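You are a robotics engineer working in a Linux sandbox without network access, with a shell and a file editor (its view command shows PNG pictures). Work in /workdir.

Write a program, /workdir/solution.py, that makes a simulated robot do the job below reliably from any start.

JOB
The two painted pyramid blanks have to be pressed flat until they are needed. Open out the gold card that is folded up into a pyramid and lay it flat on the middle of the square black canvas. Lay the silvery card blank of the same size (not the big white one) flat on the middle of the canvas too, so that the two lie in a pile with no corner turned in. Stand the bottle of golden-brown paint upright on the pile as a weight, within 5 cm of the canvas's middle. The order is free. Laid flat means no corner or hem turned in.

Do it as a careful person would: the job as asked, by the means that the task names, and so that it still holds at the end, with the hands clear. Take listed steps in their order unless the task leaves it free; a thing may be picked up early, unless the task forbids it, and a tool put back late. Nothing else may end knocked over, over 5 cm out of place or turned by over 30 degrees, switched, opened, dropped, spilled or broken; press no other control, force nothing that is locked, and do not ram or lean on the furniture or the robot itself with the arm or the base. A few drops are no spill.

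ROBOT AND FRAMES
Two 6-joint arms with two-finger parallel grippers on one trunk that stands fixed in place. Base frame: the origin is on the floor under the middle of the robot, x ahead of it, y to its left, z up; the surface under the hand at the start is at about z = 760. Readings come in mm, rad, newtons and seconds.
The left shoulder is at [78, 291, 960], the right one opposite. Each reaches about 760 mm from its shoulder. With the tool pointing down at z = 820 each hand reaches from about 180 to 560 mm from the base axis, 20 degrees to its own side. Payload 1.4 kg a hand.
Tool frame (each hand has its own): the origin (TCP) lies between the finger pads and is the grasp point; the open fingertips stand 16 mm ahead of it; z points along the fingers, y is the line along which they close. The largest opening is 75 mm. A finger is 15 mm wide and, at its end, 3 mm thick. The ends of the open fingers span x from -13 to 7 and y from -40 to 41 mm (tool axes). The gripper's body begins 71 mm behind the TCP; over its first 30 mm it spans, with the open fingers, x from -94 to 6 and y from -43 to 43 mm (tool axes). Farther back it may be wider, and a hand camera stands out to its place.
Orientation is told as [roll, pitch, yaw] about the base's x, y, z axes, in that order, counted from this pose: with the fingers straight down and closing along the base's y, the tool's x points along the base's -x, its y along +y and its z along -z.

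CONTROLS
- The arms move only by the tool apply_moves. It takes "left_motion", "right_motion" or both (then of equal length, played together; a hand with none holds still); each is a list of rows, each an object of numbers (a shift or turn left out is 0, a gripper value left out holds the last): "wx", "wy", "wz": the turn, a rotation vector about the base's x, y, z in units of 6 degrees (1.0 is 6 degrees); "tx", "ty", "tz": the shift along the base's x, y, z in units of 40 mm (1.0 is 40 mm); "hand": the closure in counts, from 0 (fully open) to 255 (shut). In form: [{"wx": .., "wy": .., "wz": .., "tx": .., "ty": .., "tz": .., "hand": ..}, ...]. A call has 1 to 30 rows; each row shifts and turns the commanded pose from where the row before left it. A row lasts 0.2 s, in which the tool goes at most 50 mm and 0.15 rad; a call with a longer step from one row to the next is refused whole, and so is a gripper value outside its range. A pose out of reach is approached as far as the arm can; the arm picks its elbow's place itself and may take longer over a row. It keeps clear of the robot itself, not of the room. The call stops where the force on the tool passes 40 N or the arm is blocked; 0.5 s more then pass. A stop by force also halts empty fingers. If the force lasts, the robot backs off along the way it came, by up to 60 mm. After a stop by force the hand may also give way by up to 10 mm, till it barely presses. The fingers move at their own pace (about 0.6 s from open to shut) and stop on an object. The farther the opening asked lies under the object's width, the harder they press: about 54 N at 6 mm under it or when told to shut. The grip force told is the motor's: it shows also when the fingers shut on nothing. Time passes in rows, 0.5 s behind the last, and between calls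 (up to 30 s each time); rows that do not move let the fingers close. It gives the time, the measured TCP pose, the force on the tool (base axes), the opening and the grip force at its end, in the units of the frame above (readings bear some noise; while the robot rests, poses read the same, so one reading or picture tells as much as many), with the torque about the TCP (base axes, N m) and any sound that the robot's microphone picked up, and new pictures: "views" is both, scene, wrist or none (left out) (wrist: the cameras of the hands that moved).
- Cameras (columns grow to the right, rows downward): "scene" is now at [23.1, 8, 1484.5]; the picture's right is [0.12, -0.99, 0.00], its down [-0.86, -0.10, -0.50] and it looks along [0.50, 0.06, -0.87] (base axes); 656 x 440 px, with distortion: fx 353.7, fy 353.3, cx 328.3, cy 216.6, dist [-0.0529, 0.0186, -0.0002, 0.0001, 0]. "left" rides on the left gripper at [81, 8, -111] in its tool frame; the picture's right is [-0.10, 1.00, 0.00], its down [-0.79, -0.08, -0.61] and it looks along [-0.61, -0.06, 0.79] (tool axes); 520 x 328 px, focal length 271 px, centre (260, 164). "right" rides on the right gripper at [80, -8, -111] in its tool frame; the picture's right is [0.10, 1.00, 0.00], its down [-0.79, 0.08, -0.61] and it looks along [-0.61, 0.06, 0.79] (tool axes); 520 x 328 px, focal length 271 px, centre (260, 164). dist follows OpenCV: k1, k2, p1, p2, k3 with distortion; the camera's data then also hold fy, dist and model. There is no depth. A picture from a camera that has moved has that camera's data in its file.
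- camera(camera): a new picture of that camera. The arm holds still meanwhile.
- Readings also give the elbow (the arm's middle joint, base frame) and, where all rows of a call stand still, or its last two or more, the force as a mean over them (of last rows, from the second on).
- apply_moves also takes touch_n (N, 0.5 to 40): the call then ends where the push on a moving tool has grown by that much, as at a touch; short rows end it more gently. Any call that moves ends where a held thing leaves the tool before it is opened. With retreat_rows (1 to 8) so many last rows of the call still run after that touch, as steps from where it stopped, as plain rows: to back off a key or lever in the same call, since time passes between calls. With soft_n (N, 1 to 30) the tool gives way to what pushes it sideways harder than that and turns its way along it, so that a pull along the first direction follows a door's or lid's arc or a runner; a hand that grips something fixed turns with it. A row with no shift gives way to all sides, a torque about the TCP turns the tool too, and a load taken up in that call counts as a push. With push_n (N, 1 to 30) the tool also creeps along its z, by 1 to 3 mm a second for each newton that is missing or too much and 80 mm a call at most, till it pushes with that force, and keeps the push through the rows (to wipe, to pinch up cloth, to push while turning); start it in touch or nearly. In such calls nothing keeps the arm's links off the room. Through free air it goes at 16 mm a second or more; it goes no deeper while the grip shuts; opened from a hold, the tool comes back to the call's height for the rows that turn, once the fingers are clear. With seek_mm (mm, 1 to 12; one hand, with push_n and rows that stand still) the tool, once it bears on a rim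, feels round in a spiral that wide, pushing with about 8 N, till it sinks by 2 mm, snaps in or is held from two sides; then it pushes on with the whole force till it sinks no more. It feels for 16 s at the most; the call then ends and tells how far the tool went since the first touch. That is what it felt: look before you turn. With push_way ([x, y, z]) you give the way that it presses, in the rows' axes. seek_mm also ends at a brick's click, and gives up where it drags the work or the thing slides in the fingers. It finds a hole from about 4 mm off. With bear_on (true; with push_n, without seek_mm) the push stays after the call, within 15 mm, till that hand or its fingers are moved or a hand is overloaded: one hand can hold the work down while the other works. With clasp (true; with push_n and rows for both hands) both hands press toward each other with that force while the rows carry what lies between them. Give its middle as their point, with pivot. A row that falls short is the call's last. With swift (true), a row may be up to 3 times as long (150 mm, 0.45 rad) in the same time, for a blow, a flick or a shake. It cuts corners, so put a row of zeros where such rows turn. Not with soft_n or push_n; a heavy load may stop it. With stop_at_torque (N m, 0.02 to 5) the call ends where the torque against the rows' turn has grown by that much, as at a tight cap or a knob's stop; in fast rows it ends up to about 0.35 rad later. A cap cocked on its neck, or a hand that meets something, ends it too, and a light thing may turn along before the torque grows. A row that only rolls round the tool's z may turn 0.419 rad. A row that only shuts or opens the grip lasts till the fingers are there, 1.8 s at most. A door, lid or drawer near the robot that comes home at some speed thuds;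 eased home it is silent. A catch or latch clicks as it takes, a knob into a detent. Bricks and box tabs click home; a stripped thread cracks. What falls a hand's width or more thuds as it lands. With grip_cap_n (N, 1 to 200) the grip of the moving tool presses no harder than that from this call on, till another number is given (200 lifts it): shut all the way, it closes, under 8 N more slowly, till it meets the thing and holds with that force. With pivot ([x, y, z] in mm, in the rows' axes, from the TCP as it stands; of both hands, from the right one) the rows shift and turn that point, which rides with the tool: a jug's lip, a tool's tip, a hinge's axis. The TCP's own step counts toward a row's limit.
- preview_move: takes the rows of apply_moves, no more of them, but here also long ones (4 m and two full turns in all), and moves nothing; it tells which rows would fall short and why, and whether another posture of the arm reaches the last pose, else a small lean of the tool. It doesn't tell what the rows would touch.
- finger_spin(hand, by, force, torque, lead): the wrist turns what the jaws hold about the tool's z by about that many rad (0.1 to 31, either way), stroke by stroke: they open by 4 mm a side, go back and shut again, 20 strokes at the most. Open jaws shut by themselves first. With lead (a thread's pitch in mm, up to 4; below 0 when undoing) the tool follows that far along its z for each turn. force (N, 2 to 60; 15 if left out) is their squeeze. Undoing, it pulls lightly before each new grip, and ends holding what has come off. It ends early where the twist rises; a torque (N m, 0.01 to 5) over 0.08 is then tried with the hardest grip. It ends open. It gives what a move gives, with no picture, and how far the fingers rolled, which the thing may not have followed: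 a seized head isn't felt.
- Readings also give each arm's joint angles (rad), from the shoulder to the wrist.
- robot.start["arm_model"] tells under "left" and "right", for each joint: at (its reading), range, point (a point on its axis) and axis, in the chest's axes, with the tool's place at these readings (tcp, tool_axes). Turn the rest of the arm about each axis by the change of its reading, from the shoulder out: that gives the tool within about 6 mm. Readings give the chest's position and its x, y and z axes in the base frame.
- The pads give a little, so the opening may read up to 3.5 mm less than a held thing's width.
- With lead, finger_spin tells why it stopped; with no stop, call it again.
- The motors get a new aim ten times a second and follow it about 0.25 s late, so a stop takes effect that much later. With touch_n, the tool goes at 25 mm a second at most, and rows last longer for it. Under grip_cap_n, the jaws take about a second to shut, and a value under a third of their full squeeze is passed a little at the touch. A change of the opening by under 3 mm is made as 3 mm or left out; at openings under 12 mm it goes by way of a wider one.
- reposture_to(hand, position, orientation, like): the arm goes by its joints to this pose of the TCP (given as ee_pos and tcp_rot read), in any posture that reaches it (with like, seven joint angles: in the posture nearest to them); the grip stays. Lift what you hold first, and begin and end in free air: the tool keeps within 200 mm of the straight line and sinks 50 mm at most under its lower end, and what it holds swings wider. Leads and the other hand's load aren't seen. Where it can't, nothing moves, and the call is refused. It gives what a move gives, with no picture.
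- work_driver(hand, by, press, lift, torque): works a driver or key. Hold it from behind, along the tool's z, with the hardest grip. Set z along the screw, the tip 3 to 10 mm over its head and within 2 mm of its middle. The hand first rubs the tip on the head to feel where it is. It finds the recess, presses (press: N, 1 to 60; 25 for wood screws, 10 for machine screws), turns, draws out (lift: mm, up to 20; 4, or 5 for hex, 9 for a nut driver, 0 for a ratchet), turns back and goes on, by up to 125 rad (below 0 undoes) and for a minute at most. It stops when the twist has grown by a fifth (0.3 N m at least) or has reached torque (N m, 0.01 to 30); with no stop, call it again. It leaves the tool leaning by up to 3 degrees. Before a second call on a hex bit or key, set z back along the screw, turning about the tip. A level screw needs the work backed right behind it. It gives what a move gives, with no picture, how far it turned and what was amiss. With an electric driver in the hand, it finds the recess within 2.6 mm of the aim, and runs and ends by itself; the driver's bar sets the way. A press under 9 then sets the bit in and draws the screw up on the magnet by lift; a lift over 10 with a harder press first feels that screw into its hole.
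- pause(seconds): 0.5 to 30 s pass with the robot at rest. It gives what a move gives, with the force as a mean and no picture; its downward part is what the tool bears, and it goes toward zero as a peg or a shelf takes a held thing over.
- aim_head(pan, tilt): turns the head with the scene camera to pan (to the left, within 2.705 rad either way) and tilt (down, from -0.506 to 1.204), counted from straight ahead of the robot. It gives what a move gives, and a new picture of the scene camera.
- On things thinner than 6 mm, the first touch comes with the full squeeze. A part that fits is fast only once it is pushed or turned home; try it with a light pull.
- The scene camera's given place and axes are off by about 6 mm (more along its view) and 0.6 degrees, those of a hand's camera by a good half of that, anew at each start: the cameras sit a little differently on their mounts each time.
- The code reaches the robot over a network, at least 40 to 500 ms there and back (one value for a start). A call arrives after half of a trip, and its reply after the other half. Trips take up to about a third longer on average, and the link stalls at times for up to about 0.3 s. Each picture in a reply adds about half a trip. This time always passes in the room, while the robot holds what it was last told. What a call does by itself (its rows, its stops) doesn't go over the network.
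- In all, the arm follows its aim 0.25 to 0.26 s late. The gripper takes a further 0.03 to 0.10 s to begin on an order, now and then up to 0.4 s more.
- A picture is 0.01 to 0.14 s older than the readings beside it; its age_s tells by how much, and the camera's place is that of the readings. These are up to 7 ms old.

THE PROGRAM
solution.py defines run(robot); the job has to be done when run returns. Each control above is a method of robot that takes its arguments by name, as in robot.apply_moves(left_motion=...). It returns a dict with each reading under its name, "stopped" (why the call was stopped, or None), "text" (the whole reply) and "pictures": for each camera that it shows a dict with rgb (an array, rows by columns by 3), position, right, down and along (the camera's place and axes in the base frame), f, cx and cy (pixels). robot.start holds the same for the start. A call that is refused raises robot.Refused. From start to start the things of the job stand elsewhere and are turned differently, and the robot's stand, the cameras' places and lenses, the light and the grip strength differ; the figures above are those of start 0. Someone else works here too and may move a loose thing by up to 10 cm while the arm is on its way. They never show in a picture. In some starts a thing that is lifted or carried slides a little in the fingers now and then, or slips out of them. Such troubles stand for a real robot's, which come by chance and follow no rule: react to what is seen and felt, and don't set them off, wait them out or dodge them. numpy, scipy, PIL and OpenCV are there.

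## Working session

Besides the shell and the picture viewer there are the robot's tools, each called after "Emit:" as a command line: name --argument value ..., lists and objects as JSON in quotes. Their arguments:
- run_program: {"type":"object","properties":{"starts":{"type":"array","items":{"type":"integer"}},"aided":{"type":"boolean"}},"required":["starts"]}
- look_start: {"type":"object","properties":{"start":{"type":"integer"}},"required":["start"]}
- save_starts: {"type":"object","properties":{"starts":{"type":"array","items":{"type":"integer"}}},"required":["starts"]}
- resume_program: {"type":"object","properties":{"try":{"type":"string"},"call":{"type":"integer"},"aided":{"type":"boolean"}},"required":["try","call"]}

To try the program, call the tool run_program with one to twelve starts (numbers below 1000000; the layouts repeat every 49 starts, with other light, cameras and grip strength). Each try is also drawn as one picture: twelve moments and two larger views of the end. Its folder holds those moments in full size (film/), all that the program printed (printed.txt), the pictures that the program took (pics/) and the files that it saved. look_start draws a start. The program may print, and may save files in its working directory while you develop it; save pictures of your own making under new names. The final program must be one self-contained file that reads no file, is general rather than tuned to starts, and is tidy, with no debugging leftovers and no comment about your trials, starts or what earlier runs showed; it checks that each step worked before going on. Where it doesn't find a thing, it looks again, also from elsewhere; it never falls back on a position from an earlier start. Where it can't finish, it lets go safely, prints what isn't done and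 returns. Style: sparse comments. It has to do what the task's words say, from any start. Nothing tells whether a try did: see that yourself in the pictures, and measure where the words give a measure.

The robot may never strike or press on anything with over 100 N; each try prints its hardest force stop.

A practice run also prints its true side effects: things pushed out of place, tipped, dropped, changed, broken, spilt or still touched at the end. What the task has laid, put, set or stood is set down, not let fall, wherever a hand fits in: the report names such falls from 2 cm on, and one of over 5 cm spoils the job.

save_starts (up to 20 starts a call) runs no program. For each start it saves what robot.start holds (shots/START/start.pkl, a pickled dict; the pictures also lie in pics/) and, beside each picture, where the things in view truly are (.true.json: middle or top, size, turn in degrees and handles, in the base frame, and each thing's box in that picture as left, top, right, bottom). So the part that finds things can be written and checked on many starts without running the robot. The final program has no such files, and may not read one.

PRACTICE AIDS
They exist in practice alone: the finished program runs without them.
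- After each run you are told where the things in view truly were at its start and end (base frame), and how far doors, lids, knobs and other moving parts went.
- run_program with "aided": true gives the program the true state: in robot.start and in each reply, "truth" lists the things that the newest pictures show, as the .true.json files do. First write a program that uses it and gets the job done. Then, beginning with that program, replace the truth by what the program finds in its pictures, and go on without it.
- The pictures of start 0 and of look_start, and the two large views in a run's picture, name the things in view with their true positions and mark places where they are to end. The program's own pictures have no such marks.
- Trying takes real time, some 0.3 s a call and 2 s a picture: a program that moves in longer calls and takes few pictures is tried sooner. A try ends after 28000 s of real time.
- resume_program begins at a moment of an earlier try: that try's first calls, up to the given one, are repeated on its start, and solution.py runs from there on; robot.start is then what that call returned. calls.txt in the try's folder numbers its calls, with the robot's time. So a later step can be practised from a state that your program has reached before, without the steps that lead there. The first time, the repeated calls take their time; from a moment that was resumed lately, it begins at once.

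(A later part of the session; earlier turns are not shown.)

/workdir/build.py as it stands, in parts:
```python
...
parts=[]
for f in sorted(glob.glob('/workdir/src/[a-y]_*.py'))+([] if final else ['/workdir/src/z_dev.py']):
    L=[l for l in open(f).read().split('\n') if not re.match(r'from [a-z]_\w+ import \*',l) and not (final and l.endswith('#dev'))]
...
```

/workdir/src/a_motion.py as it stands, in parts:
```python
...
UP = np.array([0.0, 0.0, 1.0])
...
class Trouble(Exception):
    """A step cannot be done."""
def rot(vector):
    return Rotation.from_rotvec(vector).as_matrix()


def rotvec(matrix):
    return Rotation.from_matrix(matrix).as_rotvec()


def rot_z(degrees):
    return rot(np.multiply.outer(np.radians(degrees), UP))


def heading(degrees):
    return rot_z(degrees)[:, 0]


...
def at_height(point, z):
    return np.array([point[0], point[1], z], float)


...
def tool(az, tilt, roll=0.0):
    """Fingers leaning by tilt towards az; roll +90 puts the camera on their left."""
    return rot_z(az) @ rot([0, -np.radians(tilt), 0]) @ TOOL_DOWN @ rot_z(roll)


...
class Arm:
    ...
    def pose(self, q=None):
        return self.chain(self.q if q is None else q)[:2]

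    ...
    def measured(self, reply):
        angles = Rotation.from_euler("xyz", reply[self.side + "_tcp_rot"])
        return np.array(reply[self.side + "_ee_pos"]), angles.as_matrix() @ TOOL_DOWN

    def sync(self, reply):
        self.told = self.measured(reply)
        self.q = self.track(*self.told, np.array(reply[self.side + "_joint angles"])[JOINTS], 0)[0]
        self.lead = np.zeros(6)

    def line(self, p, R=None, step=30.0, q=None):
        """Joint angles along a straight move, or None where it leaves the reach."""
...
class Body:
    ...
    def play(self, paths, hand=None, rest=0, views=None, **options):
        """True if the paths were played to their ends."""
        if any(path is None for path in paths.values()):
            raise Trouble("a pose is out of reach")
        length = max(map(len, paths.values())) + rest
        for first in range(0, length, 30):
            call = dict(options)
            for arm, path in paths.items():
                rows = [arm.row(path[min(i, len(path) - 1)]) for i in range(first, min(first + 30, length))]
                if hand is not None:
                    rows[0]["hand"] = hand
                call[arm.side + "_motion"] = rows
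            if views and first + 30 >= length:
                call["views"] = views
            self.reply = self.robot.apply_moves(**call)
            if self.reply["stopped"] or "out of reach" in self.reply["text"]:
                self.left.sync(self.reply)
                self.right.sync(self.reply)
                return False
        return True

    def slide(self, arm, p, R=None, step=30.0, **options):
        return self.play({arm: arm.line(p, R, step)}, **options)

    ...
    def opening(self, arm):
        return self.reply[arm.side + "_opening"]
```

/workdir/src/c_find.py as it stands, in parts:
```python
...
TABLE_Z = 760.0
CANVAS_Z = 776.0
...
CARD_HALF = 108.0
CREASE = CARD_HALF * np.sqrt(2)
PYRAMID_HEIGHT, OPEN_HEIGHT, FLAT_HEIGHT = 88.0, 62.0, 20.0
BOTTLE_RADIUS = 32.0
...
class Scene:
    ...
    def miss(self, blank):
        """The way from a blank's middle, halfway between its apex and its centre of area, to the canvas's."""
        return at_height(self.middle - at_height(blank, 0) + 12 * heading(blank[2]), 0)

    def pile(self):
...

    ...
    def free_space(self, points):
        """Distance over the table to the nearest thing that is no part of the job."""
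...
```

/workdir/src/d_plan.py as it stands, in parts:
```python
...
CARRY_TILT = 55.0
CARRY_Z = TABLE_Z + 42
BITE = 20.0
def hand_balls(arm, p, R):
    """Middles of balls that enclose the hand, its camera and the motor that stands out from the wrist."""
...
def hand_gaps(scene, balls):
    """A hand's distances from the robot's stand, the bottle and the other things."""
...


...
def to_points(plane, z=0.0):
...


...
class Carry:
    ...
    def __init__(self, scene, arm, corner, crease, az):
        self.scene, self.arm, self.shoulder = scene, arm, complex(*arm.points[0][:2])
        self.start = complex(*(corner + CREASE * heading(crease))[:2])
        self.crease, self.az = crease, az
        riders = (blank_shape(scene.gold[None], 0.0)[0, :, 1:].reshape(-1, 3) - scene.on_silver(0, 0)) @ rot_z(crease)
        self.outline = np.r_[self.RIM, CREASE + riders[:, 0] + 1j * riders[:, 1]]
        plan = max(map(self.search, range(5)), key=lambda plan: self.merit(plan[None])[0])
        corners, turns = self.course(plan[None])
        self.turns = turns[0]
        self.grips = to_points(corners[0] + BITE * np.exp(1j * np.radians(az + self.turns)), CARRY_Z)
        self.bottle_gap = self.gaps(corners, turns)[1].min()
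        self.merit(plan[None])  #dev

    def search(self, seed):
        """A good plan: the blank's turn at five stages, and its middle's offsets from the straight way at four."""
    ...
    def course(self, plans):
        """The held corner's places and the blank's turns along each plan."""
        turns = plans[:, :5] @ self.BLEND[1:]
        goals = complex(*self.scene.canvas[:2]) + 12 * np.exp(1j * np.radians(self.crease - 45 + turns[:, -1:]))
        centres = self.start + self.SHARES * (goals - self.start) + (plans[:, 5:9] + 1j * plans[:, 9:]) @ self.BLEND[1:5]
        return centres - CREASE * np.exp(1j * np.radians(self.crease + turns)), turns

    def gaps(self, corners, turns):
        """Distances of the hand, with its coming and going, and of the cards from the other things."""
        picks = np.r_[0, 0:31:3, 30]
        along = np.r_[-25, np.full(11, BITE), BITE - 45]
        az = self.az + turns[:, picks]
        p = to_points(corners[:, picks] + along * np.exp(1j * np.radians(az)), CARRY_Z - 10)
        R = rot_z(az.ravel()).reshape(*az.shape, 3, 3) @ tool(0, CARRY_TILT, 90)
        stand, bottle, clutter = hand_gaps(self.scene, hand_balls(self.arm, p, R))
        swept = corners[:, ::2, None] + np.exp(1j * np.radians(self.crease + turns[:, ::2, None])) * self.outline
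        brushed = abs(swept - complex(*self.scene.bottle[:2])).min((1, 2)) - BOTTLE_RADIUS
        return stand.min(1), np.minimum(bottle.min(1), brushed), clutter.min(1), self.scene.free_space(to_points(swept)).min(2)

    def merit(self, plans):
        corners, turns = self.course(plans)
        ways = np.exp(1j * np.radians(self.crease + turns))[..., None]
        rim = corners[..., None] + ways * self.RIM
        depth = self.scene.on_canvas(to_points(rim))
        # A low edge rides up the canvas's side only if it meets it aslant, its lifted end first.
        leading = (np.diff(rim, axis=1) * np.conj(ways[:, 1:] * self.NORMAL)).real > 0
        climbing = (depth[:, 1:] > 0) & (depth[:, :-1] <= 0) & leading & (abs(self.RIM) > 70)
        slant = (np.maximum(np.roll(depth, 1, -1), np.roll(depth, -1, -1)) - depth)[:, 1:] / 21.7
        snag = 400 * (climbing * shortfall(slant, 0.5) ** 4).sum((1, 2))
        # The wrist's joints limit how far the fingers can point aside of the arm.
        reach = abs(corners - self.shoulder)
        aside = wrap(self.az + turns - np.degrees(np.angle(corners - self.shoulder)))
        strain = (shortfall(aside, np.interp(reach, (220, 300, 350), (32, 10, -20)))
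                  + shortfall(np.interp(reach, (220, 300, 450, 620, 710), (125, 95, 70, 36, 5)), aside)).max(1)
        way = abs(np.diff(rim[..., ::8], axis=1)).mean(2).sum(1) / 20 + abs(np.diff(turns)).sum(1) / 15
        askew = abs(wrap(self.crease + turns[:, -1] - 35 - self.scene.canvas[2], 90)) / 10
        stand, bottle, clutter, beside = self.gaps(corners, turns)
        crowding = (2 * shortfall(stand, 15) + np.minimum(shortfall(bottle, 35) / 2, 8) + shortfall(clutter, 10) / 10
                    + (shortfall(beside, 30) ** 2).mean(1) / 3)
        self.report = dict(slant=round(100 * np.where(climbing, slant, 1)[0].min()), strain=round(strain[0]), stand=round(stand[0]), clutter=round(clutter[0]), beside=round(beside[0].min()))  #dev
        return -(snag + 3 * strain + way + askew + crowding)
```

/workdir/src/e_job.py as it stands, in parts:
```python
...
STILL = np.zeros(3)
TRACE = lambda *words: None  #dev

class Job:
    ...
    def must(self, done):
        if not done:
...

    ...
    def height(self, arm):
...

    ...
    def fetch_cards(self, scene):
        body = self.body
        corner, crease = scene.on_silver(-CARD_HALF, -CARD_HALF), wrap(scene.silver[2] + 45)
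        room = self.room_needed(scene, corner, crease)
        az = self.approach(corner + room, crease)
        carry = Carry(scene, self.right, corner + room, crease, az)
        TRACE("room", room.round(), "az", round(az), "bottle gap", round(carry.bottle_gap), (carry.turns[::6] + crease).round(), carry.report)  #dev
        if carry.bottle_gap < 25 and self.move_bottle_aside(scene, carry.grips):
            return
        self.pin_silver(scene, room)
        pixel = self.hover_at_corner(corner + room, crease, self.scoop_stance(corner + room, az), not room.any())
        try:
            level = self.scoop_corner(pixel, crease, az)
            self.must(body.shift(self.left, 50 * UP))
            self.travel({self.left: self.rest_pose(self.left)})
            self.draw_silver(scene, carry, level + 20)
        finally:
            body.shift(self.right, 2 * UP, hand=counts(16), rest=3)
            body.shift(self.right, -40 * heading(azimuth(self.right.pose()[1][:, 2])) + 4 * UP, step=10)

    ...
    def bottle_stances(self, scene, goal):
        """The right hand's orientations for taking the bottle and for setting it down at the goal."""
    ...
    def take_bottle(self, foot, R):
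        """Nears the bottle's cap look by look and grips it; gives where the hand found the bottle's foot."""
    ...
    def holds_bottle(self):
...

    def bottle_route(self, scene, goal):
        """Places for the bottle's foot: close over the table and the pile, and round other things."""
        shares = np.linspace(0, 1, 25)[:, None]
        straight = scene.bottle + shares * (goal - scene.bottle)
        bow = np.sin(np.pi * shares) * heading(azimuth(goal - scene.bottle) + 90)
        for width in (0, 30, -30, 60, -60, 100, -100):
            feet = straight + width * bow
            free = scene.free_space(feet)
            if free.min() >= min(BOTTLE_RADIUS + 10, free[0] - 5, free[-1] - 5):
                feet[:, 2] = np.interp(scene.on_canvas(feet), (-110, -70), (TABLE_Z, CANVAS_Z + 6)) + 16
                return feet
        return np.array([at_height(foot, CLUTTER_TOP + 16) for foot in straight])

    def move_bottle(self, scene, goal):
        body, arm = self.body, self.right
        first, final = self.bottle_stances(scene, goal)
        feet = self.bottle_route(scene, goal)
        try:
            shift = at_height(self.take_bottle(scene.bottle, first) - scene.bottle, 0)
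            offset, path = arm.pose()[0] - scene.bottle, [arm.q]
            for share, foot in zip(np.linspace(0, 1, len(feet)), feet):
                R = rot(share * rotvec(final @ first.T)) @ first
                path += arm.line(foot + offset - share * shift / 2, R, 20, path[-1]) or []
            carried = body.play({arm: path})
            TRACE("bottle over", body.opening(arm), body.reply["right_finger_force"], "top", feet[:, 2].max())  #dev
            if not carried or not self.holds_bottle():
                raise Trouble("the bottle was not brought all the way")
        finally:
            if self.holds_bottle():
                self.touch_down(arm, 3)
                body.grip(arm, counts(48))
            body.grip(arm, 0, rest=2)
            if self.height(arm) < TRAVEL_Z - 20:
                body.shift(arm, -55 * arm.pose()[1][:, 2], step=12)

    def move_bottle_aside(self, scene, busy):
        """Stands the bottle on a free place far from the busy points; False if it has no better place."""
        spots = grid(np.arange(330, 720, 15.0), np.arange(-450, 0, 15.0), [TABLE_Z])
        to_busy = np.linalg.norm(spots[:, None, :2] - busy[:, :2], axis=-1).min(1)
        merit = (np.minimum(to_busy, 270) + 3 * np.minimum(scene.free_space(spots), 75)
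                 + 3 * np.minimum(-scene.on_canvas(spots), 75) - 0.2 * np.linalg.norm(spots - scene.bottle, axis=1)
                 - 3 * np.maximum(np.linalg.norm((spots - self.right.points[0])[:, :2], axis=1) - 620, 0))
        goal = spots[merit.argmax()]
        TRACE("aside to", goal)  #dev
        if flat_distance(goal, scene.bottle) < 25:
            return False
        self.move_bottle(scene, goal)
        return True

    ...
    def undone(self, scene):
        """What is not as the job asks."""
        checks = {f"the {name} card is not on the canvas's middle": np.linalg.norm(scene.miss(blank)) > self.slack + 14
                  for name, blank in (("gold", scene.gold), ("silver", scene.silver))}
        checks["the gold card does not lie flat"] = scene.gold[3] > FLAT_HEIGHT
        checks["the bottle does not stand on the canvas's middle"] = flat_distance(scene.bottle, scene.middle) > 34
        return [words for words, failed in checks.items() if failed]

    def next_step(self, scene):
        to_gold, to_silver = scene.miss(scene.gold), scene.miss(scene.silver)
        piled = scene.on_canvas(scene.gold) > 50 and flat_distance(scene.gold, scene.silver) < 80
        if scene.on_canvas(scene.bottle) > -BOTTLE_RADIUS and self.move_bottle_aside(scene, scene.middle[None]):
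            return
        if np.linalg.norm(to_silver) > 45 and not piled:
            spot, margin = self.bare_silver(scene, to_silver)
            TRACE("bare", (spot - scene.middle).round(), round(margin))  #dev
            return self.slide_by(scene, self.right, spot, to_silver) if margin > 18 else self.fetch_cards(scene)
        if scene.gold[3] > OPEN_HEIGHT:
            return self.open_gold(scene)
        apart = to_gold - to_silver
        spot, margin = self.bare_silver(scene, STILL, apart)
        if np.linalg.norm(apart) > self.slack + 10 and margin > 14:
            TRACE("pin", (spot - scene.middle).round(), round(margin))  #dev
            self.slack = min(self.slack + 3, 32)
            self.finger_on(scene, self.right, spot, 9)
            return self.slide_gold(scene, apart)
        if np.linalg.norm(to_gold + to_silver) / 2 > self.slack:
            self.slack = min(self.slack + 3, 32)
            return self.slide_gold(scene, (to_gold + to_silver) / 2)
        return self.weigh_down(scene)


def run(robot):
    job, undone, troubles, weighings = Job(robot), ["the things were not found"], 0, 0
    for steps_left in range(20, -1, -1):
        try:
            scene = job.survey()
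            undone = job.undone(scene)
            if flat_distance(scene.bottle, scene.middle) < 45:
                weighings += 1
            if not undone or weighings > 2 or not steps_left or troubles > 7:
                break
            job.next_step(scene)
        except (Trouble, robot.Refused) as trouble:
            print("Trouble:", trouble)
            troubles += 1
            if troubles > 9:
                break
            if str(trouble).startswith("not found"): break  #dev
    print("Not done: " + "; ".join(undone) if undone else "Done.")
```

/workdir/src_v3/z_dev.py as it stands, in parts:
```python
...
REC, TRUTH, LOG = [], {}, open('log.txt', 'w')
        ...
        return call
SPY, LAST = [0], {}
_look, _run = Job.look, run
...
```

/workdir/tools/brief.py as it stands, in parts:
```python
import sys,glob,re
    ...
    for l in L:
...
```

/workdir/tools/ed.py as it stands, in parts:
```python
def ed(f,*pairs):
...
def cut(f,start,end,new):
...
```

```bash
cd /workdir && cat > /tmp/ed1.py <<'EOF'
import sys;sys.path.insert(0,'tools')
from ed import *
ed('a_motion.py','''            self.reply = self.robot.apply_moves(**call)
            if self.reply["stopped"] or "out of reach" in self.reply["text"]:
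                self.left.sync(self.reply)
''','''            try:
                self.reply = self.robot.apply_moves(**call)
                stopped = self.reply["stopped"] or "out of reach" in self.reply["text"]
            except self.robot.Refused:
                stopped = True
            if stopped:
                self.left.sync(self.reply)
''')
ed('d_plan.py','''        self.bottle_gap = self.gaps(corners, turns)[1].min()
''','''        self.bottle_gap = self.gaps(corners, turns)[1].min()
        balls, cards = self.sweep(corners, turns)
        self.swept = np.r_[balls.reshape(-1, 3), to_points(cards[..., ::4]).reshape(-1, 3)]
''')
cut('d_plan.py','    def gaps(','    def merit','''    def sweep(self, corners, turns):
        """Where the hand passes, with its coming and going, and where the cards' rims do."""
        picks = np.r_[0, 0:31:3, 30]
        along = np.r_[-25, np.full(11, BITE), BITE - 45]
        az = self.az + turns[:, picks]
        p = to_points(corners[:, picks] + along * np.exp(1j * np.radians(az)), CARRY_Z - 10)
        R = rot_z(az.ravel()).reshape(*az.shape, 3, 3) @ tool(0, CARRY_TILT, 90)
        ways = np.exp(1j * np.radians(self.crease + turns[:, ::2, None]))
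        return hand_balls(self.arm, p, R), corners[:, ::2, None] + ways * self.outline

    def gaps(self, corners, turns):
        """Distances from the stand, from the bottle, of the hand from other things and of the cards from them."""
        balls, cards = self.sweep(corners, turns)
        stand, bottle, clutter = (gaps.min(1) for gaps in hand_gaps(self.scene, balls))
        brushed = abs(cards - complex(*self.scene.bottle[:2])).min((1, 2)) - BOTTLE_RADIUS
        return stand, np.minimum(bottle, brushed), clutter, self.scene.free_space(to_points(cards)).min(2)

''')
ed('e_job.py','move_bottle_aside(scene, carry.grips)','move_bottle_aside(scene, carry.swept)',
'''        merit = (np.minimum(to_busy, 270) + 3''','''        merit = (2 * np.minimum(to_busy, 140) + 3''',
'self.move_bottle_aside(scene, scene.middle[None])','self.move_bottle_aside(scene, scene.pile().reshape(-1, 3))',
'(TABLE_Z, CANVAS_Z + 6)) + 16','(TABLE_Z, CANVAS_Z + 8)) + 18','scene.middle) > 34','scene.middle) > 38')
cut('e_job.py','    def move_bottle(self','        finally:\n            if self.holds_bottle','''    def move_bottle(self, scene, goal):
        body, arm = self.body, self.right
        first, final = self.bottle_stances(scene, goal)
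        feet = self.bottle_route(scene, goal)
        try:
            shift = at_height(self.take_bottle(scene.bottle, first) - scene.bottle, 0)
            offset = arm.measured(body.reply)[0] - scene.bottle
            self.must(body.slide(arm, feet[0] + offset, step=8, rest=1))
            sag, path = np.clip(arm.pose()[0][2] - self.height(arm), 0, 20), [arm.q]
            for share, foot in zip(np.linspace(0, 1, len(feet)), feet):
                R = rot(share * rotvec(final @ first.T)) @ first
                path += arm.line(foot + offset + sag * UP - share * shift / 2, R, 20, path[-1]) or []
            carried = self.holds_bottle() and body.play({arm: path})
            TRACE("bottle over", body.opening(arm), "sag", round(sag), round(arm.pose()[0][2] - self.height(arm)), "true", PEEK(self))  #dev
            if not carried or not self.holds_bottle():
                raise Trouble("the bottle was not brought all the way")
''')
ed('e_job.py','TRACE = lambda','PEEK = TRACE = lambda','except (Trouble, robot.Refused) as','except (Trouble, robot.Refused) as')
s=open('src/z_dev.py').read()
s=s.replace('SPY, LAST =','''def PEEK(job):
    if not TRUTH: return ''
    job.robot.camera(camera='scene'); b = TRUTH['gold paint bottle']
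    return f"z {b['foot_top_z'][0] - 760} tilt {b['tilt']} at {np.array(b['centre'][:2]) - TRUTH['black canvas panel']['centre'][:2]}"
SPY, LAST =''')
open('src/z_dev.py','w').write(s)
s=open('tools/brief.py').read()
s=s.replace("'slid')","'slid','bottle over')")
open('tools/brief.py','w').write(s)
EOF
python /tmp/ed1.py; python build.py; python tools/tplan.py 12 2 2>&1 | tail -5
```

```text
12 room 0 off 4 bgap -43 [30, 25, 25, 62, 89, 110] 34 0 21 203 25
2 room 10 off 8 bgap 89 [30, 17, 21, 41, 55, 67] 30 0 17 200 24
6.124037981033325
```

Emit:
run_program --starts '[112,117,100,110,98,99,101,103]' --aided true

```text
start 112: the program ran to its end; ended at 226 s after 115 calls; force stops 0; side effects: none; picture: runs/032_start112/film.png
truly, at the start (base frame, mm): folded gold pyramid middle [726.0, 142.0, 792.0], its own corners [[603.0, 150.0, 767.0], [603.0, 141.0, 767.0], [789.0, 32.0, 762.0], [795.0, 248.0, 762.0]], 73% lying open; middle of the canvas top [385.0, -37.0, 775.0], turned 88.0 degrees; top silver blank middle [672.0, 139.0, 764.0], its own corners [[774.0, 1.0, 764.0], [828.0, 210.0, 761.0], [615.0, 264.0, 767.0], [558.0, 59.0, 766.0]], 100% lying open; black canvas panel middle [385.0, -37.0, 768.0], turned 88.0 degrees; dial middle [290.0, -470.0, 808.0], turned to 0.0 degrees (shut 0.0, open 355.0); kitchen timer middle [290.0, -470.0, 777.0], turned 100.0 degrees; brush rinsing jar middle [450.0, -500.0, 807.0], turned 90.0 degrees; gold paint cap middle [691.0, -281.0, 849.0], turned -114.0 degrees; dish of gold paint middle [590.0, -380.0, 774.0], turned 90.0 degrees
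truly, at the end (base frame, mm): folded gold pyramid middle [382.0, -16.0, 778.0], its own corners [[214.0, -6.0, 778.0], [343.0, -180.0, 779.0], [515.0, -51.0, 782.0], [387.0, 122.0, 781.0]], 100% lying open; middle of the canvas top [385.0, -37.0, 775.0], turned 88.0 degrees; top silver blank middle [378.0, -44.0, 777.0], its own corners [[535.0, -113.0, 777.0], [477.0, 96.0, 777.0], [266.0, 36.0, 778.0], [319.0, -170.0, 780.0]], 100% lying open; gold paint bottle middle [367.0, -17.0, 824.0], turned -9.0 degrees; small spray bottle trigger middle [321.0, -649.0, 940.0], turned to -0.0 degrees (shut 0.0, open 20.0); dial middle [290.0, -470.0, 808.0], turned to 0.0 degrees (shut 0.0, open 355.0); small spray bottle middle [310.0, -620.0, 872.0], turned 110.0 degrees; kitchen timer middle [290.0, -470.0, 777.0], turned 100.0 degrees; brush rinsing jar middle [450.0, -500.0, 807.0], turned 90.0 degrees; big white pyramid blank middle [564.0, 436.0, 761.0], its own corners [[425.0, 594.0, 762.0], [361.0, 334.0, 761.0], [656.0, 286.0, 764.0], [698.0, 545.0, 765.0]], 100% lying open; sponge middle [550.0, -610.0, 775.0]
truly, parts that move: dial turns from 0 (shut) to 355 (open) degrees: 0 at the start, 0 to 0 on the way, 0 at the end; small spray bottle trigger turns from 0 (shut) to 20 (open) degrees: -0 at the start, -0 to -0 on the way, -0 at the end
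Trouble: the bottle was not brought all the way
Done.

start 117: the program ran to its end; ended at 215 s after 126 calls; force stops 0; side effects: none; picture: runs/032_start117/film.png
truly, at the start (base frame, mm): folded gold pyramid middle [676.0, 192.0, 789.0], its own corners [[552.0, 202.0, 762.0], [551.0, 189.0, 763.0], [739.0, 82.0, 760.0], [745.0, 298.0, 760.0]], 75% lying open; middle of the canvas top [366.0, 4.0, 775.0], turned 90.0 degrees; top silver blank middle [622.0, 189.0, 761.0], its own corners [[724.0, 51.0, 761.0], [778.0, 260.0, 760.0], [565.0, 314.0, 763.0], [507.0, 109.0, 763.0]], 100% lying open; gold paint bottle middle [629.0, -228.0, 807.0], turned 117.0 degrees; black canvas panel middle [366.0, 4.0, 768.0], turned 90.0 degrees; dial middle [240.0, -420.0, 808.0], turned to 0.0 degrees (shut 0.0, open 355.0); gold paint cap middle [629.0, -228.0, 849.0], turned 117.0 degrees; kitchen timer middle [240.0, -420.0, 777.0], turned 100.0 degrees; dish of gold paint middle [540.0, -330.0, 774.0], turned 90.0 degrees; brush rinsing jar middle [400.0, -450.0, 807.0], turned 90.0 degrees; dish of silver paint middle [640.0, -330.0, 774.0], turned 90.0 degrees
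truly, at the end (base frame, mm): folded gold pyramid middle [380.0, 14.0, 778.0], its own corners [[212.0, 24.0, 778.0], [341.0, -150.0, 779.0], [514.0, -22.0, 782.0], [386.0, 151.0, 782.0]], 100% lying open; middle of the canvas top [366.0, 4.0, 775.0], turned 90.0 degrees; top silver blank middle [364.0, 4.0, 777.0], its own corners [[528.0, -46.0, 777.0], [447.0, 155.0, 777.0], [244.0, 71.0, 778.0], [320.0, -128.0, 779.0]], 100% lying open; gold paint bottle middle [364.0, -1.0, 824.0], turned 169.0 degrees; small spray bottle middle [260.0, -570.0, 872.0], turned 110.0 degrees; dial middle [240.0, -420.0, 808.0], turned to 0.0 degrees (shut 0.0, open 355.0); kitchen timer middle [240.0, -420.0, 777.0], turned 100.0 degrees; brush rinsing jar middle [400.0, -450.0, 807.0], turned 90.0 degrees; sponge middle [500.0, -560.0, 775.0]; big white pyramid blank middle [514.0, 486.0, 761.0], its own corners [[375.0, 644.0, 762.0], [311.0, 384.0, 761.0], [606.0, 336.0, 764.0], [648.0, 595.0, 765.0]], 100% lying open; dish of gold paint middle [540.0, -330.0, 774.0], turned 90.0 degrees
truly, parts that move: dial turns from 0 (shut) to 355 (open) degrees: 0 at the start, 0 to 0 on the way, 0 at the end
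Done.

start 100: the program ran to its end; ended at 260 s after 140 calls; force stops 0; side effects: none; picture: runs/032_start100/film.png
truly, at the start (base frame, mm): folded gold pyramid middle [726.0, 192.0, 792.0], its own corners [[603.0, 200.0, 767.0], [603.0, 191.0, 767.0], [789.0, 82.0, 762.0], [795.0, 298.0, 762.0]], 73% lying open; middle of the canvas top [381.0, 165.0, 775.0], turned -99.0 degrees; top silver blank middle [672.0, 189.0, 764.0], its own corners [[774.0, 51.0, 764.0], [828.0, 260.0, 761.0], [615.0, 313.0, 767.0], [558.0, 109.0, 766.0]], 100% lying open; gold paint bottle middle [715.0, -106.0, 807.0], turned -68.0 degrees; black canvas panel middle [381.0, 165.0, 768.0], turned -99.0 degrees; big white pyramid blank middle [564.0, 486.0, 761.0], its own corners [[426.0, 644.0, 762.0], [361.0, 384.0, 761.0], [656.0, 336.0, 764.0], [698.0, 595.0, 765.0]], 100% lying open; dial middle [290.0, -420.0, 808.0], turned to 0.0 degrees (shut 0.0, open 355.0); kitchen timer middle [290.0, -420.0, 777.0], turned 100.0 degrees
truly, at the end (base frame, mm): folded gold pyramid middle [397.0, 165.0, 778.0], its own corners [[230.0, 179.0, 778.0], [354.0, 2.0, 779.0], [530.0, 127.0, 782.0], [406.0, 303.0, 782.0]], 100% lying open; middle of the canvas top [381.0, 165.0, 775.0], turned -99.0 degrees; top silver blank middle [384.0, 163.0, 776.0], its own corners [[549.0, 117.0, 777.0], [463.0, 315.0, 777.0], [262.0, 226.0, 778.0], [344.0, 29.0, 779.0]], 100% lying open; gold paint bottle middle [371.0, 156.0, 824.0], turned 15.0 degrees; small spray bottle middle [310.0, -570.0, 872.0], turned 110.0 degrees; dial middle [290.0, -420.0, 808.0], turned to 0.0 degrees (shut 0.0, open 355.0); kitchen timer middle [290.0, -420.0, 777.0], turned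 100.0 degrees; brush rinsing jar middle [450.0, -450.0, 807.0], turned 90.0 degrees; gold paint cap middle [371.0, 156.0, 866.0], turned 15.0 degrees; sponge middle [550.0, -560.0, 775.0]; big white pyramid blank middle [564.0, 486.0, 761.0], its own corners [[426.0, 644.0, 762.0], [361.0, 384.0, 761.0], [656.0, 336.0, 764.0], [698.0, 595.0, 765.0]], 100% lying open; black canvas panel middle [381.0, 165.0, 768.0], turned -99.0 degrees
truly, parts that move: dial turns from 0 (shut) to 355 (open) degrees: 0 at the start, 0 to 0 on the way, 0 at the end
Trouble: the silver card's corner was missed
Done.

start 110: the program ran to its end; ended at 262 s after 138 calls; force stops 0; side effects: none; picture: runs/032_start110/film.png
truly, at the start (base frame, mm): folded gold pyramid middle [676.0, 92.0, 792.0], its own corners [[553.0, 100.0, 767.0], [553.0, 91.0, 767.0], [739.0, -18.0, 762.0], [745.0, 198.0, 762.0]], 73% lying open; middle of the canvas top [269.0, 28.0, 775.0], turned 90.0 degrees; top silver blank middle [622.0, 89.0, 764.0], its own corners [[724.0, -49.0, 764.0], [778.0, 160.0, 761.0], [565.0, 214.0, 767.0], [508.0, 9.0, 766.0]], 100% lying open; gold paint bottle middle [485.0, -202.0, 807.0], turned -149.0 degrees; gold paint cap middle [485.0, -202.0, 849.0], turned -149.0 degrees; black canvas panel middle [269.0, 28.0, 768.0], turned 90.0 degrees; big white pyramid blank middle [514.0, 386.0, 761.0], its own corners [[375.0, 544.0, 762.0], [311.0, 284.0, 761.0], [606.0, 236.0, 764.0], [648.0, 495.0, 765.0]], 100% lying open; dish of gold paint middle [540.0, -430.0, 774.0], turned 90.0 degrees
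truly, at the end (base frame, mm): folded gold pyramid middle [251.0, 25.0, 777.0], its own corners [[106.0, -60.0, 780.0], [310.0, -133.0, 780.0], [382.0, 70.0, 781.0], [179.0, 142.0, 781.0]], 100% lying open; middle of the canvas top [269.0, 28.0, 775.0], turned 90.0 degrees; top silver blank middle [258.0, 11.0, 777.0], its own corners [[412.0, 85.0, 777.0], [216.0, 178.0, 778.0], [124.0, -22.0, 778.0], [315.0, -117.0, 779.0]], 100% lying open; gold paint bottle middle [251.0, 29.0, 824.0], turned -105.0 degrees; dial middle [240.0, -520.0, 808.0], turned to 0.0 degrees (shut 0.0, open 355.0); small spray bottle trigger middle [271.0, -699.0, 940.0], turned to -0.0 degrees (shut 0.0, open 20.0); kitchen timer middle [240.0, -520.0, 777.0], turned 100.0 degrees; small spray bottle middle [260.0, -670.0, 872.0], turned 110.0 degrees; brush rinsing jar middle [400.0, -550.0, 807.0], turned 90.0 degrees; big white pyramid blank middle [514.0, 386.0, 761.0], its own corners [[375.0, 544.0, 762.0], [311.0, 284.0, 761.0], [606.0, 236.0, 764.0], [648.0, 495.0, 765.0]], 100% lying open; dish of gold paint middle [540.0, -430.0, 774.0], turned 90.0 degrees; dish of white glue middle [465.0, 675.0, 774.0], turned 90.0 degrees; sponge middle [500.0, -660.0, 775.0]
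truly, parts that move: dial turns from 0 (shut) to 355 (open) degrees: 0 at the start, 0 to 0 on the way, 0 at the end; small spray bottle trigger turns from 0 (shut) to 20 (open) degrees: -0 at the start, -0 to -0 on the way, -0 at the end
Done.

start 98: the program ran to its end; ended at 189 s after 108 calls; force stops 0; side effects: none; picture: runs/032_start98/film.png
truly, at the start (base frame, mm): folded gold pyramid middle [726.0, 142.0, 792.0], its own corners [[603.0, 150.0, 767.0], [603.0, 141.0, 767.0], [789.0, 32.0, 762.0], [795.0, 248.0, 762.0]], 73% lying open; middle of the canvas top [343.0, 19.0, 775.0], turned -5.0 degrees; top silver blank middle [672.0, 139.0, 764.0], its own corners [[774.0, 1.0, 764.0], [828.0, 210.0, 761.0], [615.0, 264.0, 767.0], [558.0, 59.0, 766.0]], 100% lying open; gold paint bottle middle [597.0, -277.0, 807.0], turned 134.0 degrees; black canvas panel middle [343.0, 19.0, 768.0], turned -5.0 degrees; gold paint cap middle [597.0, -277.0, 849.0], turned 134.0 degrees; dial middle [290.0, -470.0, 808.0], turned to 0.0 degrees (shut 0.0, open 355.0); kitchen timer middle [290.0, -470.0, 777.0], turned 100.0 degrees; brush rinsing jar middle [450.0, -500.0, 807.0], turned 90.0 degrees; dish of gold paint middle [590.0, -380.0, 774.0], turned 90.0 degrees
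truly, at the end (base frame, mm): folded gold pyramid middle [358.0, 26.0, 777.0], its own corners [[203.0, -39.0, 777.0], [395.0, -139.0, 778.0], [494.0, 53.0, 782.0], [303.0, 152.0, 782.0]], 100% lying open; middle of the canvas top [343.0, 19.0, 775.0], turned -5.0 degrees; top silver blank middle [338.0, 12.0, 777.0], its own corners [[509.0, 24.0, 777.0], [361.0, 182.0, 777.0], [202.0, 30.0, 779.0], [344.0, -128.0, 780.0]], 100% lying open; gold paint bottle middle [343.0, 7.0, 824.0], turned 179.0 degrees; small spray bottle trigger middle [321.0, -649.0, 940.0], turned to -0.0 degrees (shut 0.0, open 20.0); dial middle [290.0, -470.0, 808.0], turned to 0.0 degrees (shut 0.0, open 355.0); small spray bottle middle [310.0, -620.0, 872.0], turned 110.0 degrees; kitchen timer middle [290.0, -470.0, 777.0], turned 100.0 degrees; brush rinsing jar middle [450.0, -500.0, 807.0], turned 90.0 degrees; big white pyramid blank middle [564.0, 436.0, 761.0], its own corners [[425.0, 594.0, 762.0], [361.0, 334.0, 761.0], [656.0, 286.0, 764.0], [698.0, 545.0, 765.0]], 100% lying open; sponge middle [550.0, -610.0, 775.0]; dish of gold paint middle [590.0, -380.0, 774.0], turned 90.0 degrees
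truly, parts that move: dial turns from 0 (shut) to 355 (open) degrees: 0 at the start, 0 to 0 on the way, 0 at the end; small spray bottle trigger turns from 0 (shut) to 20 (open) degrees: -0 at the start, -0 to -0 on the way, -0 at the end
Done.

start 99: the program ran to its end; ended at 193 s after 102 calls; force stops 0; side effects: none; picture: runs/032_start99/film.png
truly, at the start (base frame, mm): folded gold pyramid middle [726.0, 142.0, 792.0], its own corners [[603.0, 150.0, 767.0], [603.0, 141.0, 767.0], [789.0, 32.0, 762.0], [795.0, 248.0, 762.0]], 73% lying open; middle of the canvas top [378.0, 105.0, 775.0], turned -94.0 degrees; top silver blank middle [672.0, 139.0, 764.0], its own corners [[774.0, 1.0, 764.0], [828.0, 210.0, 761.0], [615.0, 263.0, 767.0], [558.0, 59.0, 766.0]], 100% lying open; gold paint bottle middle [594.0, -261.0, 807.0], turned -169.0 degrees; black canvas panel middle [378.0, 105.0, 768.0], turned -94.0 degrees; big white pyramid blank middle [564.0, 436.0, 761.0], its own corners [[426.0, 594.0, 762.0], [361.0, 334.0, 761.0], [656.0, 286.0, 764.0], [698.0, 545.0, 765.0]], 100% lying open; gold paint cap middle [594.0, -261.0, 849.0], turned -169.0 degrees; dial middle [290.0, -470.0, 808.0], turned to 0.0 degrees (shut 0.0, open 355.0); kitchen timer middle [290.0, -470.0, 777.0], turned 100.0 degrees
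truly, at the end (base frame, mm): folded gold pyramid middle [386.0, 119.0, 778.0], its own corners [[218.0, 123.0, 780.0], [353.0, -46.0, 779.0], [521.0, 89.0, 782.0], [386.0, 257.0, 782.0]], 100% lying open; middle of the canvas top [378.0, 105.0, 775.0], turned -94.0 degrees; top silver blank middle [370.0, 92.0, 777.0], its own corners [[537.0, 54.0, 777.0], [441.0, 248.0, 777.0], [245.0, 150.0, 778.0], [335.0, -43.0, 779.0]], 100% lying open; gold paint bottle middle [366.0, 95.0, 824.0], turned -104.0 degrees; small spray bottle trigger middle [320.0, -649.0, 940.0], turned to -0.0 degrees (shut 0.0, open 20.0); dial middle [290.0, -470.0, 808.0], turned to 0.0 degrees (shut 0.0, open 355.0); small spray bottle middle [310.0, -620.0, 872.0], turned 110.0 degrees; kitchen timer middle [290.0, -470.0, 777.0], turned 100.0 degrees; brush rinsing jar middle [450.0, -500.0, 807.0], turned 90.0 degrees; gold paint cap middle [366.0, 95.0, 866.0], turned -104.0 degrees; big white pyramid blank middle [564.0, 436.0, 761.0], its own corners [[426.0, 594.0, 762.0], [361.0, 334.0, 761.0], [656.0, 286.0, 764.0], [698.0, 545.0, 765.0]], 100% lying open; sponge middle [550.0, -610.0, 775.0]; dish of gold paint middle [590.0, -380.0, 774.0], turned 90.0 degrees
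truly, parts that move: dial turns from 0 (shut) to 355 (open) degrees: 0 at the start, 0 to 0 on the way, 0 at the end; small spray bottle trigger turns from 0 (shut) to 20 (open) degrees: -0 at the start, -0 to -0 on the way, -0 at the end
Done.

start 101: the program ran to its end; ended at 158 s after 91 calls; force stops 0; side effects: none; picture: runs/032_start101/film.png
truly, at the start (base frame, mm): folded gold pyramid middle [726.0, 92.0, 792.0], its own corners [[603.0, 100.0, 767.0], [603.0, 91.0, 767.0], [789.0, -18.0, 762.0], [795.0, 198.0, 762.0]], 73% lying open; middle of the canvas top [353.0, 15.0, 775.0], turned 13.0 degrees; top silver blank middle [672.0, 89.0, 764.0], its own corners [[774.0, -49.0, 764.0], [828.0, 160.0, 761.0], [615.0, 214.0, 767.0], [558.0, 9.0, 766.0]], 100% lying open; gold paint bottle middle [692.0, -254.0, 807.0], turned -77.0 degrees; black canvas panel middle [353.0, 15.0, 768.0], turned 13.0 degrees; gold paint cap middle [692.0, -254.0, 849.0], turned -77.0 degrees; big white pyramid blank middle [564.0, 386.0, 761.0], its own corners [[425.0, 544.0, 762.0], [361.0, 284.0, 761.0], [656.0, 236.0, 764.0], [698.0, 495.0, 765.0]], 100% lying open
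truly, at the end (base frame, mm): folded gold pyramid middle [359.0, 32.0, 778.0], its own corners [[191.0, 22.0, 780.0], [340.0, -135.0, 779.0], [496.0, 13.0, 782.0], [348.0, 170.0, 782.0]], 100% lying open; middle of the canvas top [353.0, 15.0, 775.0], turned 13.0 degrees; top silver blank middle [341.0, 7.0, 777.0], its own corners [[511.0, -18.0, 777.0], [400.0, 168.0, 777.0], [213.0, 54.0, 778.0], [318.0, -131.0, 780.0]], 100% lying open; gold paint bottle middle [343.0, 15.0, 824.0], turned -19.0 degrees; dial middle [290.0, -520.0, 808.0], turned to 0.0 degrees (shut 0.0, open 355.0); kitchen timer middle [290.0, -520.0, 777.0], turned 100.0 degrees; small spray bottle middle [310.0, -670.0, 872.0], turned 110.0 degrees; brush rinsing jar middle [450.0, -550.0, 807.0], turned 90.0 degrees; big white pyramid blank middle [564.0, 386.0, 761.0], its own corners [[425.0, 544.0, 762.0], [361.0, 284.0, 761.0], [656.0, 236.0, 764.0], [698.0, 495.0, 765.0]], 100% lying open; dish of white glue middle [515.0, 675.0, 774.0], turned 90.0 degrees; dish of gold paint middle [590.0, -430.0, 774.0], turned 90.0 degrees; sponge middle [550.0, -660.0, 775.0]
truly, parts that move: dial turns from 0 (shut) to 355 (open) degrees: 0 at the start, 0 to 0 on the way, 0 at the end
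Done.

start 103: the program ran to its end; ended at 200 s after 121 calls; force stops 0; side effects: none; picture: runs/032_start103/film.png
truly, at the start (base frame, mm): folded gold pyramid middle [726.0, 142.0, 789.0], its own corners [[602.0, 152.0, 762.0], [601.0, 139.0, 763.0], [789.0, 32.0, 760.0], [795.0, 248.0, 760.0]], 75% lying open; middle of the canvas top [415.0, 56.0, 775.0], turned -92.0 degrees; top silver blank middle [672.0, 139.0, 761.0], its own corners [[774.0, 1.0, 761.0], [828.0, 210.0, 760.0], [615.0, 264.0, 763.0], [557.0, 59.0, 763.0]], 100% lying open; gold paint bottle middle [667.0, -150.0, 807.0], turned 116.0 degrees; black canvas panel middle [415.0, 56.0, 768.0], turned -92.0 degrees; dial middle [290.0, -470.0, 808.0], turned to 0.0 degrees (shut 0.0, open 355.0); kitchen timer middle [290.0, -470.0, 777.0], turned 100.0 degrees
truly, at the end (base frame, mm): folded gold pyramid middle [427.0, 46.0, 778.0], its own corners [[282.0, 131.0, 780.0], [318.0, -82.0, 780.0], [530.0, -45.0, 781.0], [494.0, 167.0, 782.0]], 100% lying open; middle of the canvas top [415.0, 56.0, 775.0], turned -92.0 degrees; top silver blank middle [405.0, 35.0, 776.0], its own corners [[543.0, -66.0, 777.0], [532.0, 150.0, 777.0], [313.0, 138.0, 779.0], [319.0, -75.0, 779.0]], 100% lying open; gold paint bottle middle [403.0, 35.0, 824.0], turned 147.0 degrees; small spray bottle trigger middle [321.0, -649.0, 940.0], turned to -0.0 degrees (shut 0.0, open 20.0); dial middle [290.0, -470.0, 808.0], turned to 0.0 degrees (shut 0.0, open 355.0); small spray bottle middle [310.0, -620.0, 872.0], turned 110.0 degrees; kitchen timer middle [290.0, -470.0, 777.0], turned 100.0 degrees; brush rinsing jar middle [450.0, -500.0, 807.0], turned 90.0 degrees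; big white pyramid blank middle [564.0, 436.0, 761.0], its own corners [[425.0, 594.0, 762.0], [361.0, 334.0, 761.0], [656.0, 286.0, 764.0], [698.0, 545.0, 765.0]], 100% lying open; sponge middle [550.0, -610.0, 775.0]; dish of gold paint middle [590.0, -380.0, 774.0], turned 90.0 degrees
truly, parts that move: dial turns from 0 (shut) to 355 (open) degrees: 0 at the start, 0 to 0 on the way, 0 at the end; small spray bottle trigger turns from 0 (shut) to 20 (open) degrees: -0 at the start, -0 to -0 on the way, -0 at the end
Done.
```

```bash
cd /workdir && cp -r src src_v4; python tools/brief.py 032 700; grep -A12 "^room" runs/032_start100/log.txt | head -14 | cut -c1-150; grep -B8 -A6 "bottle was not" runs/032_start112/log.txt | cut -c1-220
```

```text
== 032_start100 bare [198 -47 -15] -69|room [0 0 0] az 40 bottle gap 91 [30 16 21 43 49 65] {31, 0, 16, 206, 23}|m12,-3|cr12|grip 0.0|!!Trouble: the silver card's corner was missed|bare [204 -42 -15] -73|room [0 0 0] az 40 bottle gap 90 [32 17 22 38 46 66] {29, 0, 17, 202, 22}|m10,-3|cr11|grip 1.4|carried 1.4|Gl0.63|pin [-46 -40 1] 30|Gr0.8|Gl0.54|slid [-23 -12 0] [-18 -10 0]|Gl0.52|B0.73|B0.77|B0.78|B0.73|cap 36.0|bottle over 36.0 sag 15 13 true z 43.0 tilt 4 at [-10 -13]
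  END TRUE can [381 165] sil [24  6] c4 az 24 top 19 open 1.0 gold [ -1 -13] c16 az -145 top 22 open 1.0 w [564 486] bot [-10  -9] z 17.0 tilt 0
== 032_start101 bare [223 2 -15] -83|room [10 0 0] az 31 bottle gap 146 [31 31 32 45 62 74] {44, 0, 15, 152, 21}|m13,-6|cr12|grip 1.4|carried 1.4|Gl0.6|Gl0.54|B0.74|B0.73|B0.7|B0.7|cap 36.0|bottle over 36.0 sag 15 8 true z 44.0 tilt 2 at [-11 -2]
  END TRUE can [353  15] sil [9 3] c14 az 31 top 20 open 1.0 gold [-10   2] c18 az -137 top 22 open 1.0 w [564 386] bot [-10   0] z 17.0 tilt 0
== 032_start103 bare [156 9 -15] -21|room [ 60 -10 0] az 32 bottle gap 53 [30 21 32 47 52 60] {38, 0, 15, 159, 31}|m8,-3|cr17|grip 1.7|carried 1.7|Gl0.65|pin [-64 -40 1] 30|Gr0.76|Gl0.58|slid [-26 -51 0] [-16 -49 2]|Gl0.7|B0.82|B0.78|B0.78|B0.76|cap 35.7|bottle over 35.7 sag 13 12 true z 39.0 tilt 2 at [-13 -22]
  END TRUE can [415  56] sil [ 13 -20] c23 az 3 top 19 open 1.0 gold [ -9 -13] c16 az -170 top 22 open 1.0 w [564 436] bot [-12 -21] z 17.0 tilt 0
== 032_start110 bare [259 -9 -15] -124|room [0 0 0] az 36 bottle gap -42 [ 30 30 24 72 94 108] {35, 0, 15, 112, 18}|aside to [ 630 -195 760]|B0.81|B0.82|B0.81|B0.82|cap 36.3|bottle over 36.3 sag 7 14 true z 8.0 tilt 2 at [ 354 -227]|bare [259 -12 -15] -124|room [0 0 0] az 35 bottle gap 60 [ 30 25 25 65 86 109] {35, 0, 15, 113, 20}|m23,-9|m15,-7|cr10|grip 1.5|carried 1.5|Gl0.49|pin [-17 -66 1] 32|Gr0.6|Gl0.56|slid [ 11 -35 0] [ 10 -32 -0]|Gl0.59|B0.82|B0.8|B0.81|B0.8|cap 36.3|bottle over 36.3 sag 11 4 true z 44.0 tilt 2 at [-21 -2]
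  END TRUE can [269  28] sil [-1  3] c20 az 65 top 19 open 1.0 gold [-25 -24] c18 az -110 top 21 open 1.0 w [514 386] bot [-18   1] z 17.0 tilt 0
== 032_start112 bare [191 102 -15] -51|room [30 0 0] az 35 bottle gap 191 [30 34 43 52 65 69] {49, 0, 15, 62, 19}|m18,-7|cr9|grip 1.5|carried 1.5|Gl0.61|Gl0.56|B0.77|B0.76|B0.76|B0.8|cap 36.1|STOP call 80 stopped in row 6 (right hand): the held thing left the tool; the commanded po|bottle over 0.0 sag 15 0 true z 0.0 tilt 0 at [ 287 -240]|!!Trouble: the bottle was not brought all the way|Gl0.56|B0.78|B0.78|B0.8|B0.78|cap 36.1|bottle over 36.1 sag 15 4 true z 44.0 tilt 5 at [-21 19]
  END TRUE can [385 -37] sil [15 -1] c10 az 15 top 20 open 1.0 gold [-21   8] c21 az -143 top 22 open 1.0 w [564 436] bot [-18  20] z 17.0 tilt 0
== 032_start117 bare [164 114 -15] -28|room [ 50 -10 0] az 37 bottle gap 156 [30 37 47 57 63 67] {58, 0, 15, 72, 32}|m11,-9|m16,-8|cr13|grip 1.6|carried 1.6|Gl0.59|pin [-51 -35 1] 31|Gr0.63|Gl0.61|slid [-19 -38 0] [-18 -37 1]|Gl0.53|B0.73|B0.72|B0.72|B0.72|cap 36.2|bottle over 36.2 sag 12 7 true z 42.0 tilt 3 at [-3 -6]
  END TRUE can [366   4] sil [20  8] c2 az 22 top 19 open 1.0 gold [-3 -3] c17 az -144 top 22 open 1.0 w [514 486] bot [-2 -5] z 17.0 tilt 0
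== 032_start98 bare [231 41 -15] -91|room [0 0 0] az 34 bottle gap 35 [30 31 53 62 87 91] {43, 0, 78, 27, 20}|m13,-2|cr10|grip 1.5|carried 1.5|Gl0.61|pin [-29 -63 1] 32|Gr0.74|Gl0.61|slid [-32 -54 0] [-28 -51 1]|Gl0.54|B0.79|B0.76|B0.78|B0.77|cap 35.8|bottle over 35.8 sag 11 8 true z 42.0 tilt 2 at [ -1 -12]
  END TRUE can [343  19] sil [12  8] c9 az 43 top 20 open 1.0 gold [  6 -13] c17 az -117 top 22 open 1.0 w [564 436] bot [  0 -12] z 17.0 tilt 0
== 032_start99 bare [200 -38 -15] -67|room [10 0 0] az 35 bottle gap 148 [30 18 27 46 58 69] {36, 0, 15, 174, 21}|m10,-0|m16,-4|cr10|grip 1.6|carried 1.6|Gl0.67|Gl0.58|B0.8|B0.79|B0.8|B0.79|cap 35.9|bottle over 35.9 sag 12 11 true z 38.0 tilt 2 at [-13 -10]
  END TRUE can [378 105] sil [13 -4] c15 az 26 top 19 open 1.0 gold [-9  0] c16 az -141 top 22 open 1.0 w [564 436] bot [-12 -10] z 17.0 tilt 0
room [0. 0. 0.] az 40 bottle gap 91 [30. 16. 21. 43. 49. 65.] {'slant': 31, 'strain': 0, 'stand': 16, 'clutter': 206, 'beside': 23}
touch left tip z 760 lag -3 held 9 now 0.4
mount [1.3 3.2 1.1]
hover corner [-3. -7.  2.]
touch right tip z 778 lag -8 held 11 now 0.7
miss ahead 12.4 aside -3.0 True
creep -2/4.5/12 1/-0.2/8 2/-0.4/9 0/0.5/2
grip 0.0
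Trouble: the silver card's corner was missed
[33] LOOK can [384. 179.  81.] sil [319, 29, 347, 0] gold [354, 30, 173, 86] bot [340, -272, 760] [0.97 0.83 0.71 0.71]
    TRUE can [381 165] sil [322  26] c302 az -12 top 4 open 1.0 gold [350  27] c346 az 178 top 91 open 0.73 w [564 486] bot [ 334 -271] z 0.0 tilt 0
bare [204. -42. -15.] -73
room [0. 0. 0.] az 40 bottle gap 90 [32. 17. 22. 38. 46. 66.] {'slant': 29, 'strain': 0, 'stand': 17, 'clutter': 202, 'beside': 22}
touch left tip z 760 lag -4 held 10 now 0.5
touch left tip z 786 lag -3 held 6 now 0.7
bottle tilt 46 miss [  2. -11. 101.] 0.77
bottle tilt 46 miss [-6. -2. 42.] 0.76
bottle tilt 46 miss [-3. -0. 25.] 0.76
bottle tilt 46 miss [-3.  0. -0.] 0.8
cap 36.1
  STOP call 80 stopped in row 6 (right hand): the held thing left the tool; the commanded pose is now the measured one 
bottle over 0.0 sag 15 0 true z 0.0 tilt 0 at [ 287. -240.]
Trouble: the bottle was not brought all the way
[86] LOOK can [375. -27.  -2.] sil [11, 2, 16, 0] gold [-17, 11, 218, 35] bot [284, -238, 760] [0.84 0.83 0.82 0.83 0.63]
    TRUE can [385 -37] sil [13  0] c10 az 17 top 21 open 1.0 gold [-18  11] c22 az -142 top 51 open 1.0 w [564 436] bot [ 287 -240] z 0.0 tilt 0
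gold shift left stance -20 30 [  8. -20.  11.] 0.56
touch left tip z 786 lag -3 held 6 now 0.5
bottle tilt 38 miss [ -2. -15. 103.] 0.78
bottle tilt 38 miss [-6.  1. 32.] 0.78
```

```bash
cd /workdir && cat > /tmp/ed1.py <<'EOF'
import sys;sys.path.insert(0,'tools')
from ed import *
ed('e_job.py','CANVAS_Z + 8)) + 18','CANVAS_Z + 5)) + 18')
ed('c_find.py','''        """The way from a blank's middle, halfway between its apex and its centre of area, to the canvas's."""
        return at_height(self.middle - at_height(blank, 0) + 12 * heading(blank[2]), 0)''','''        """The way from a blank's middle, which lies between its apex and its centre of area, to the canvas's."""
        return at_height(self.middle - at_height(blank, 0) + APEX_OFFSET * heading(blank[2]), 0)''','CREASE = CARD','APEX_OFFSET = 16.0\nCREASE = CARD')
ed('d_plan.py','+ 12 * np.exp','+ APEX_OFFSET * np.exp')
EOF
python /tmp/ed1.py; rm -f /tmp/cutn; cat > /tmp/e5.py <<'EOF'
import zlib
_r3=run
def run(robot):
    global CUT
    h=zlib.crc32(robot.start['pictures']['scene']['rgb'].tobytes())
    CUT=[0.25+0.55*(h%100)/100];TRACE('slid CUT',CUT)
    _r3(robot)
EOF
python tools/exp.py /tmp/e5.py
```

```text
(no output)
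```

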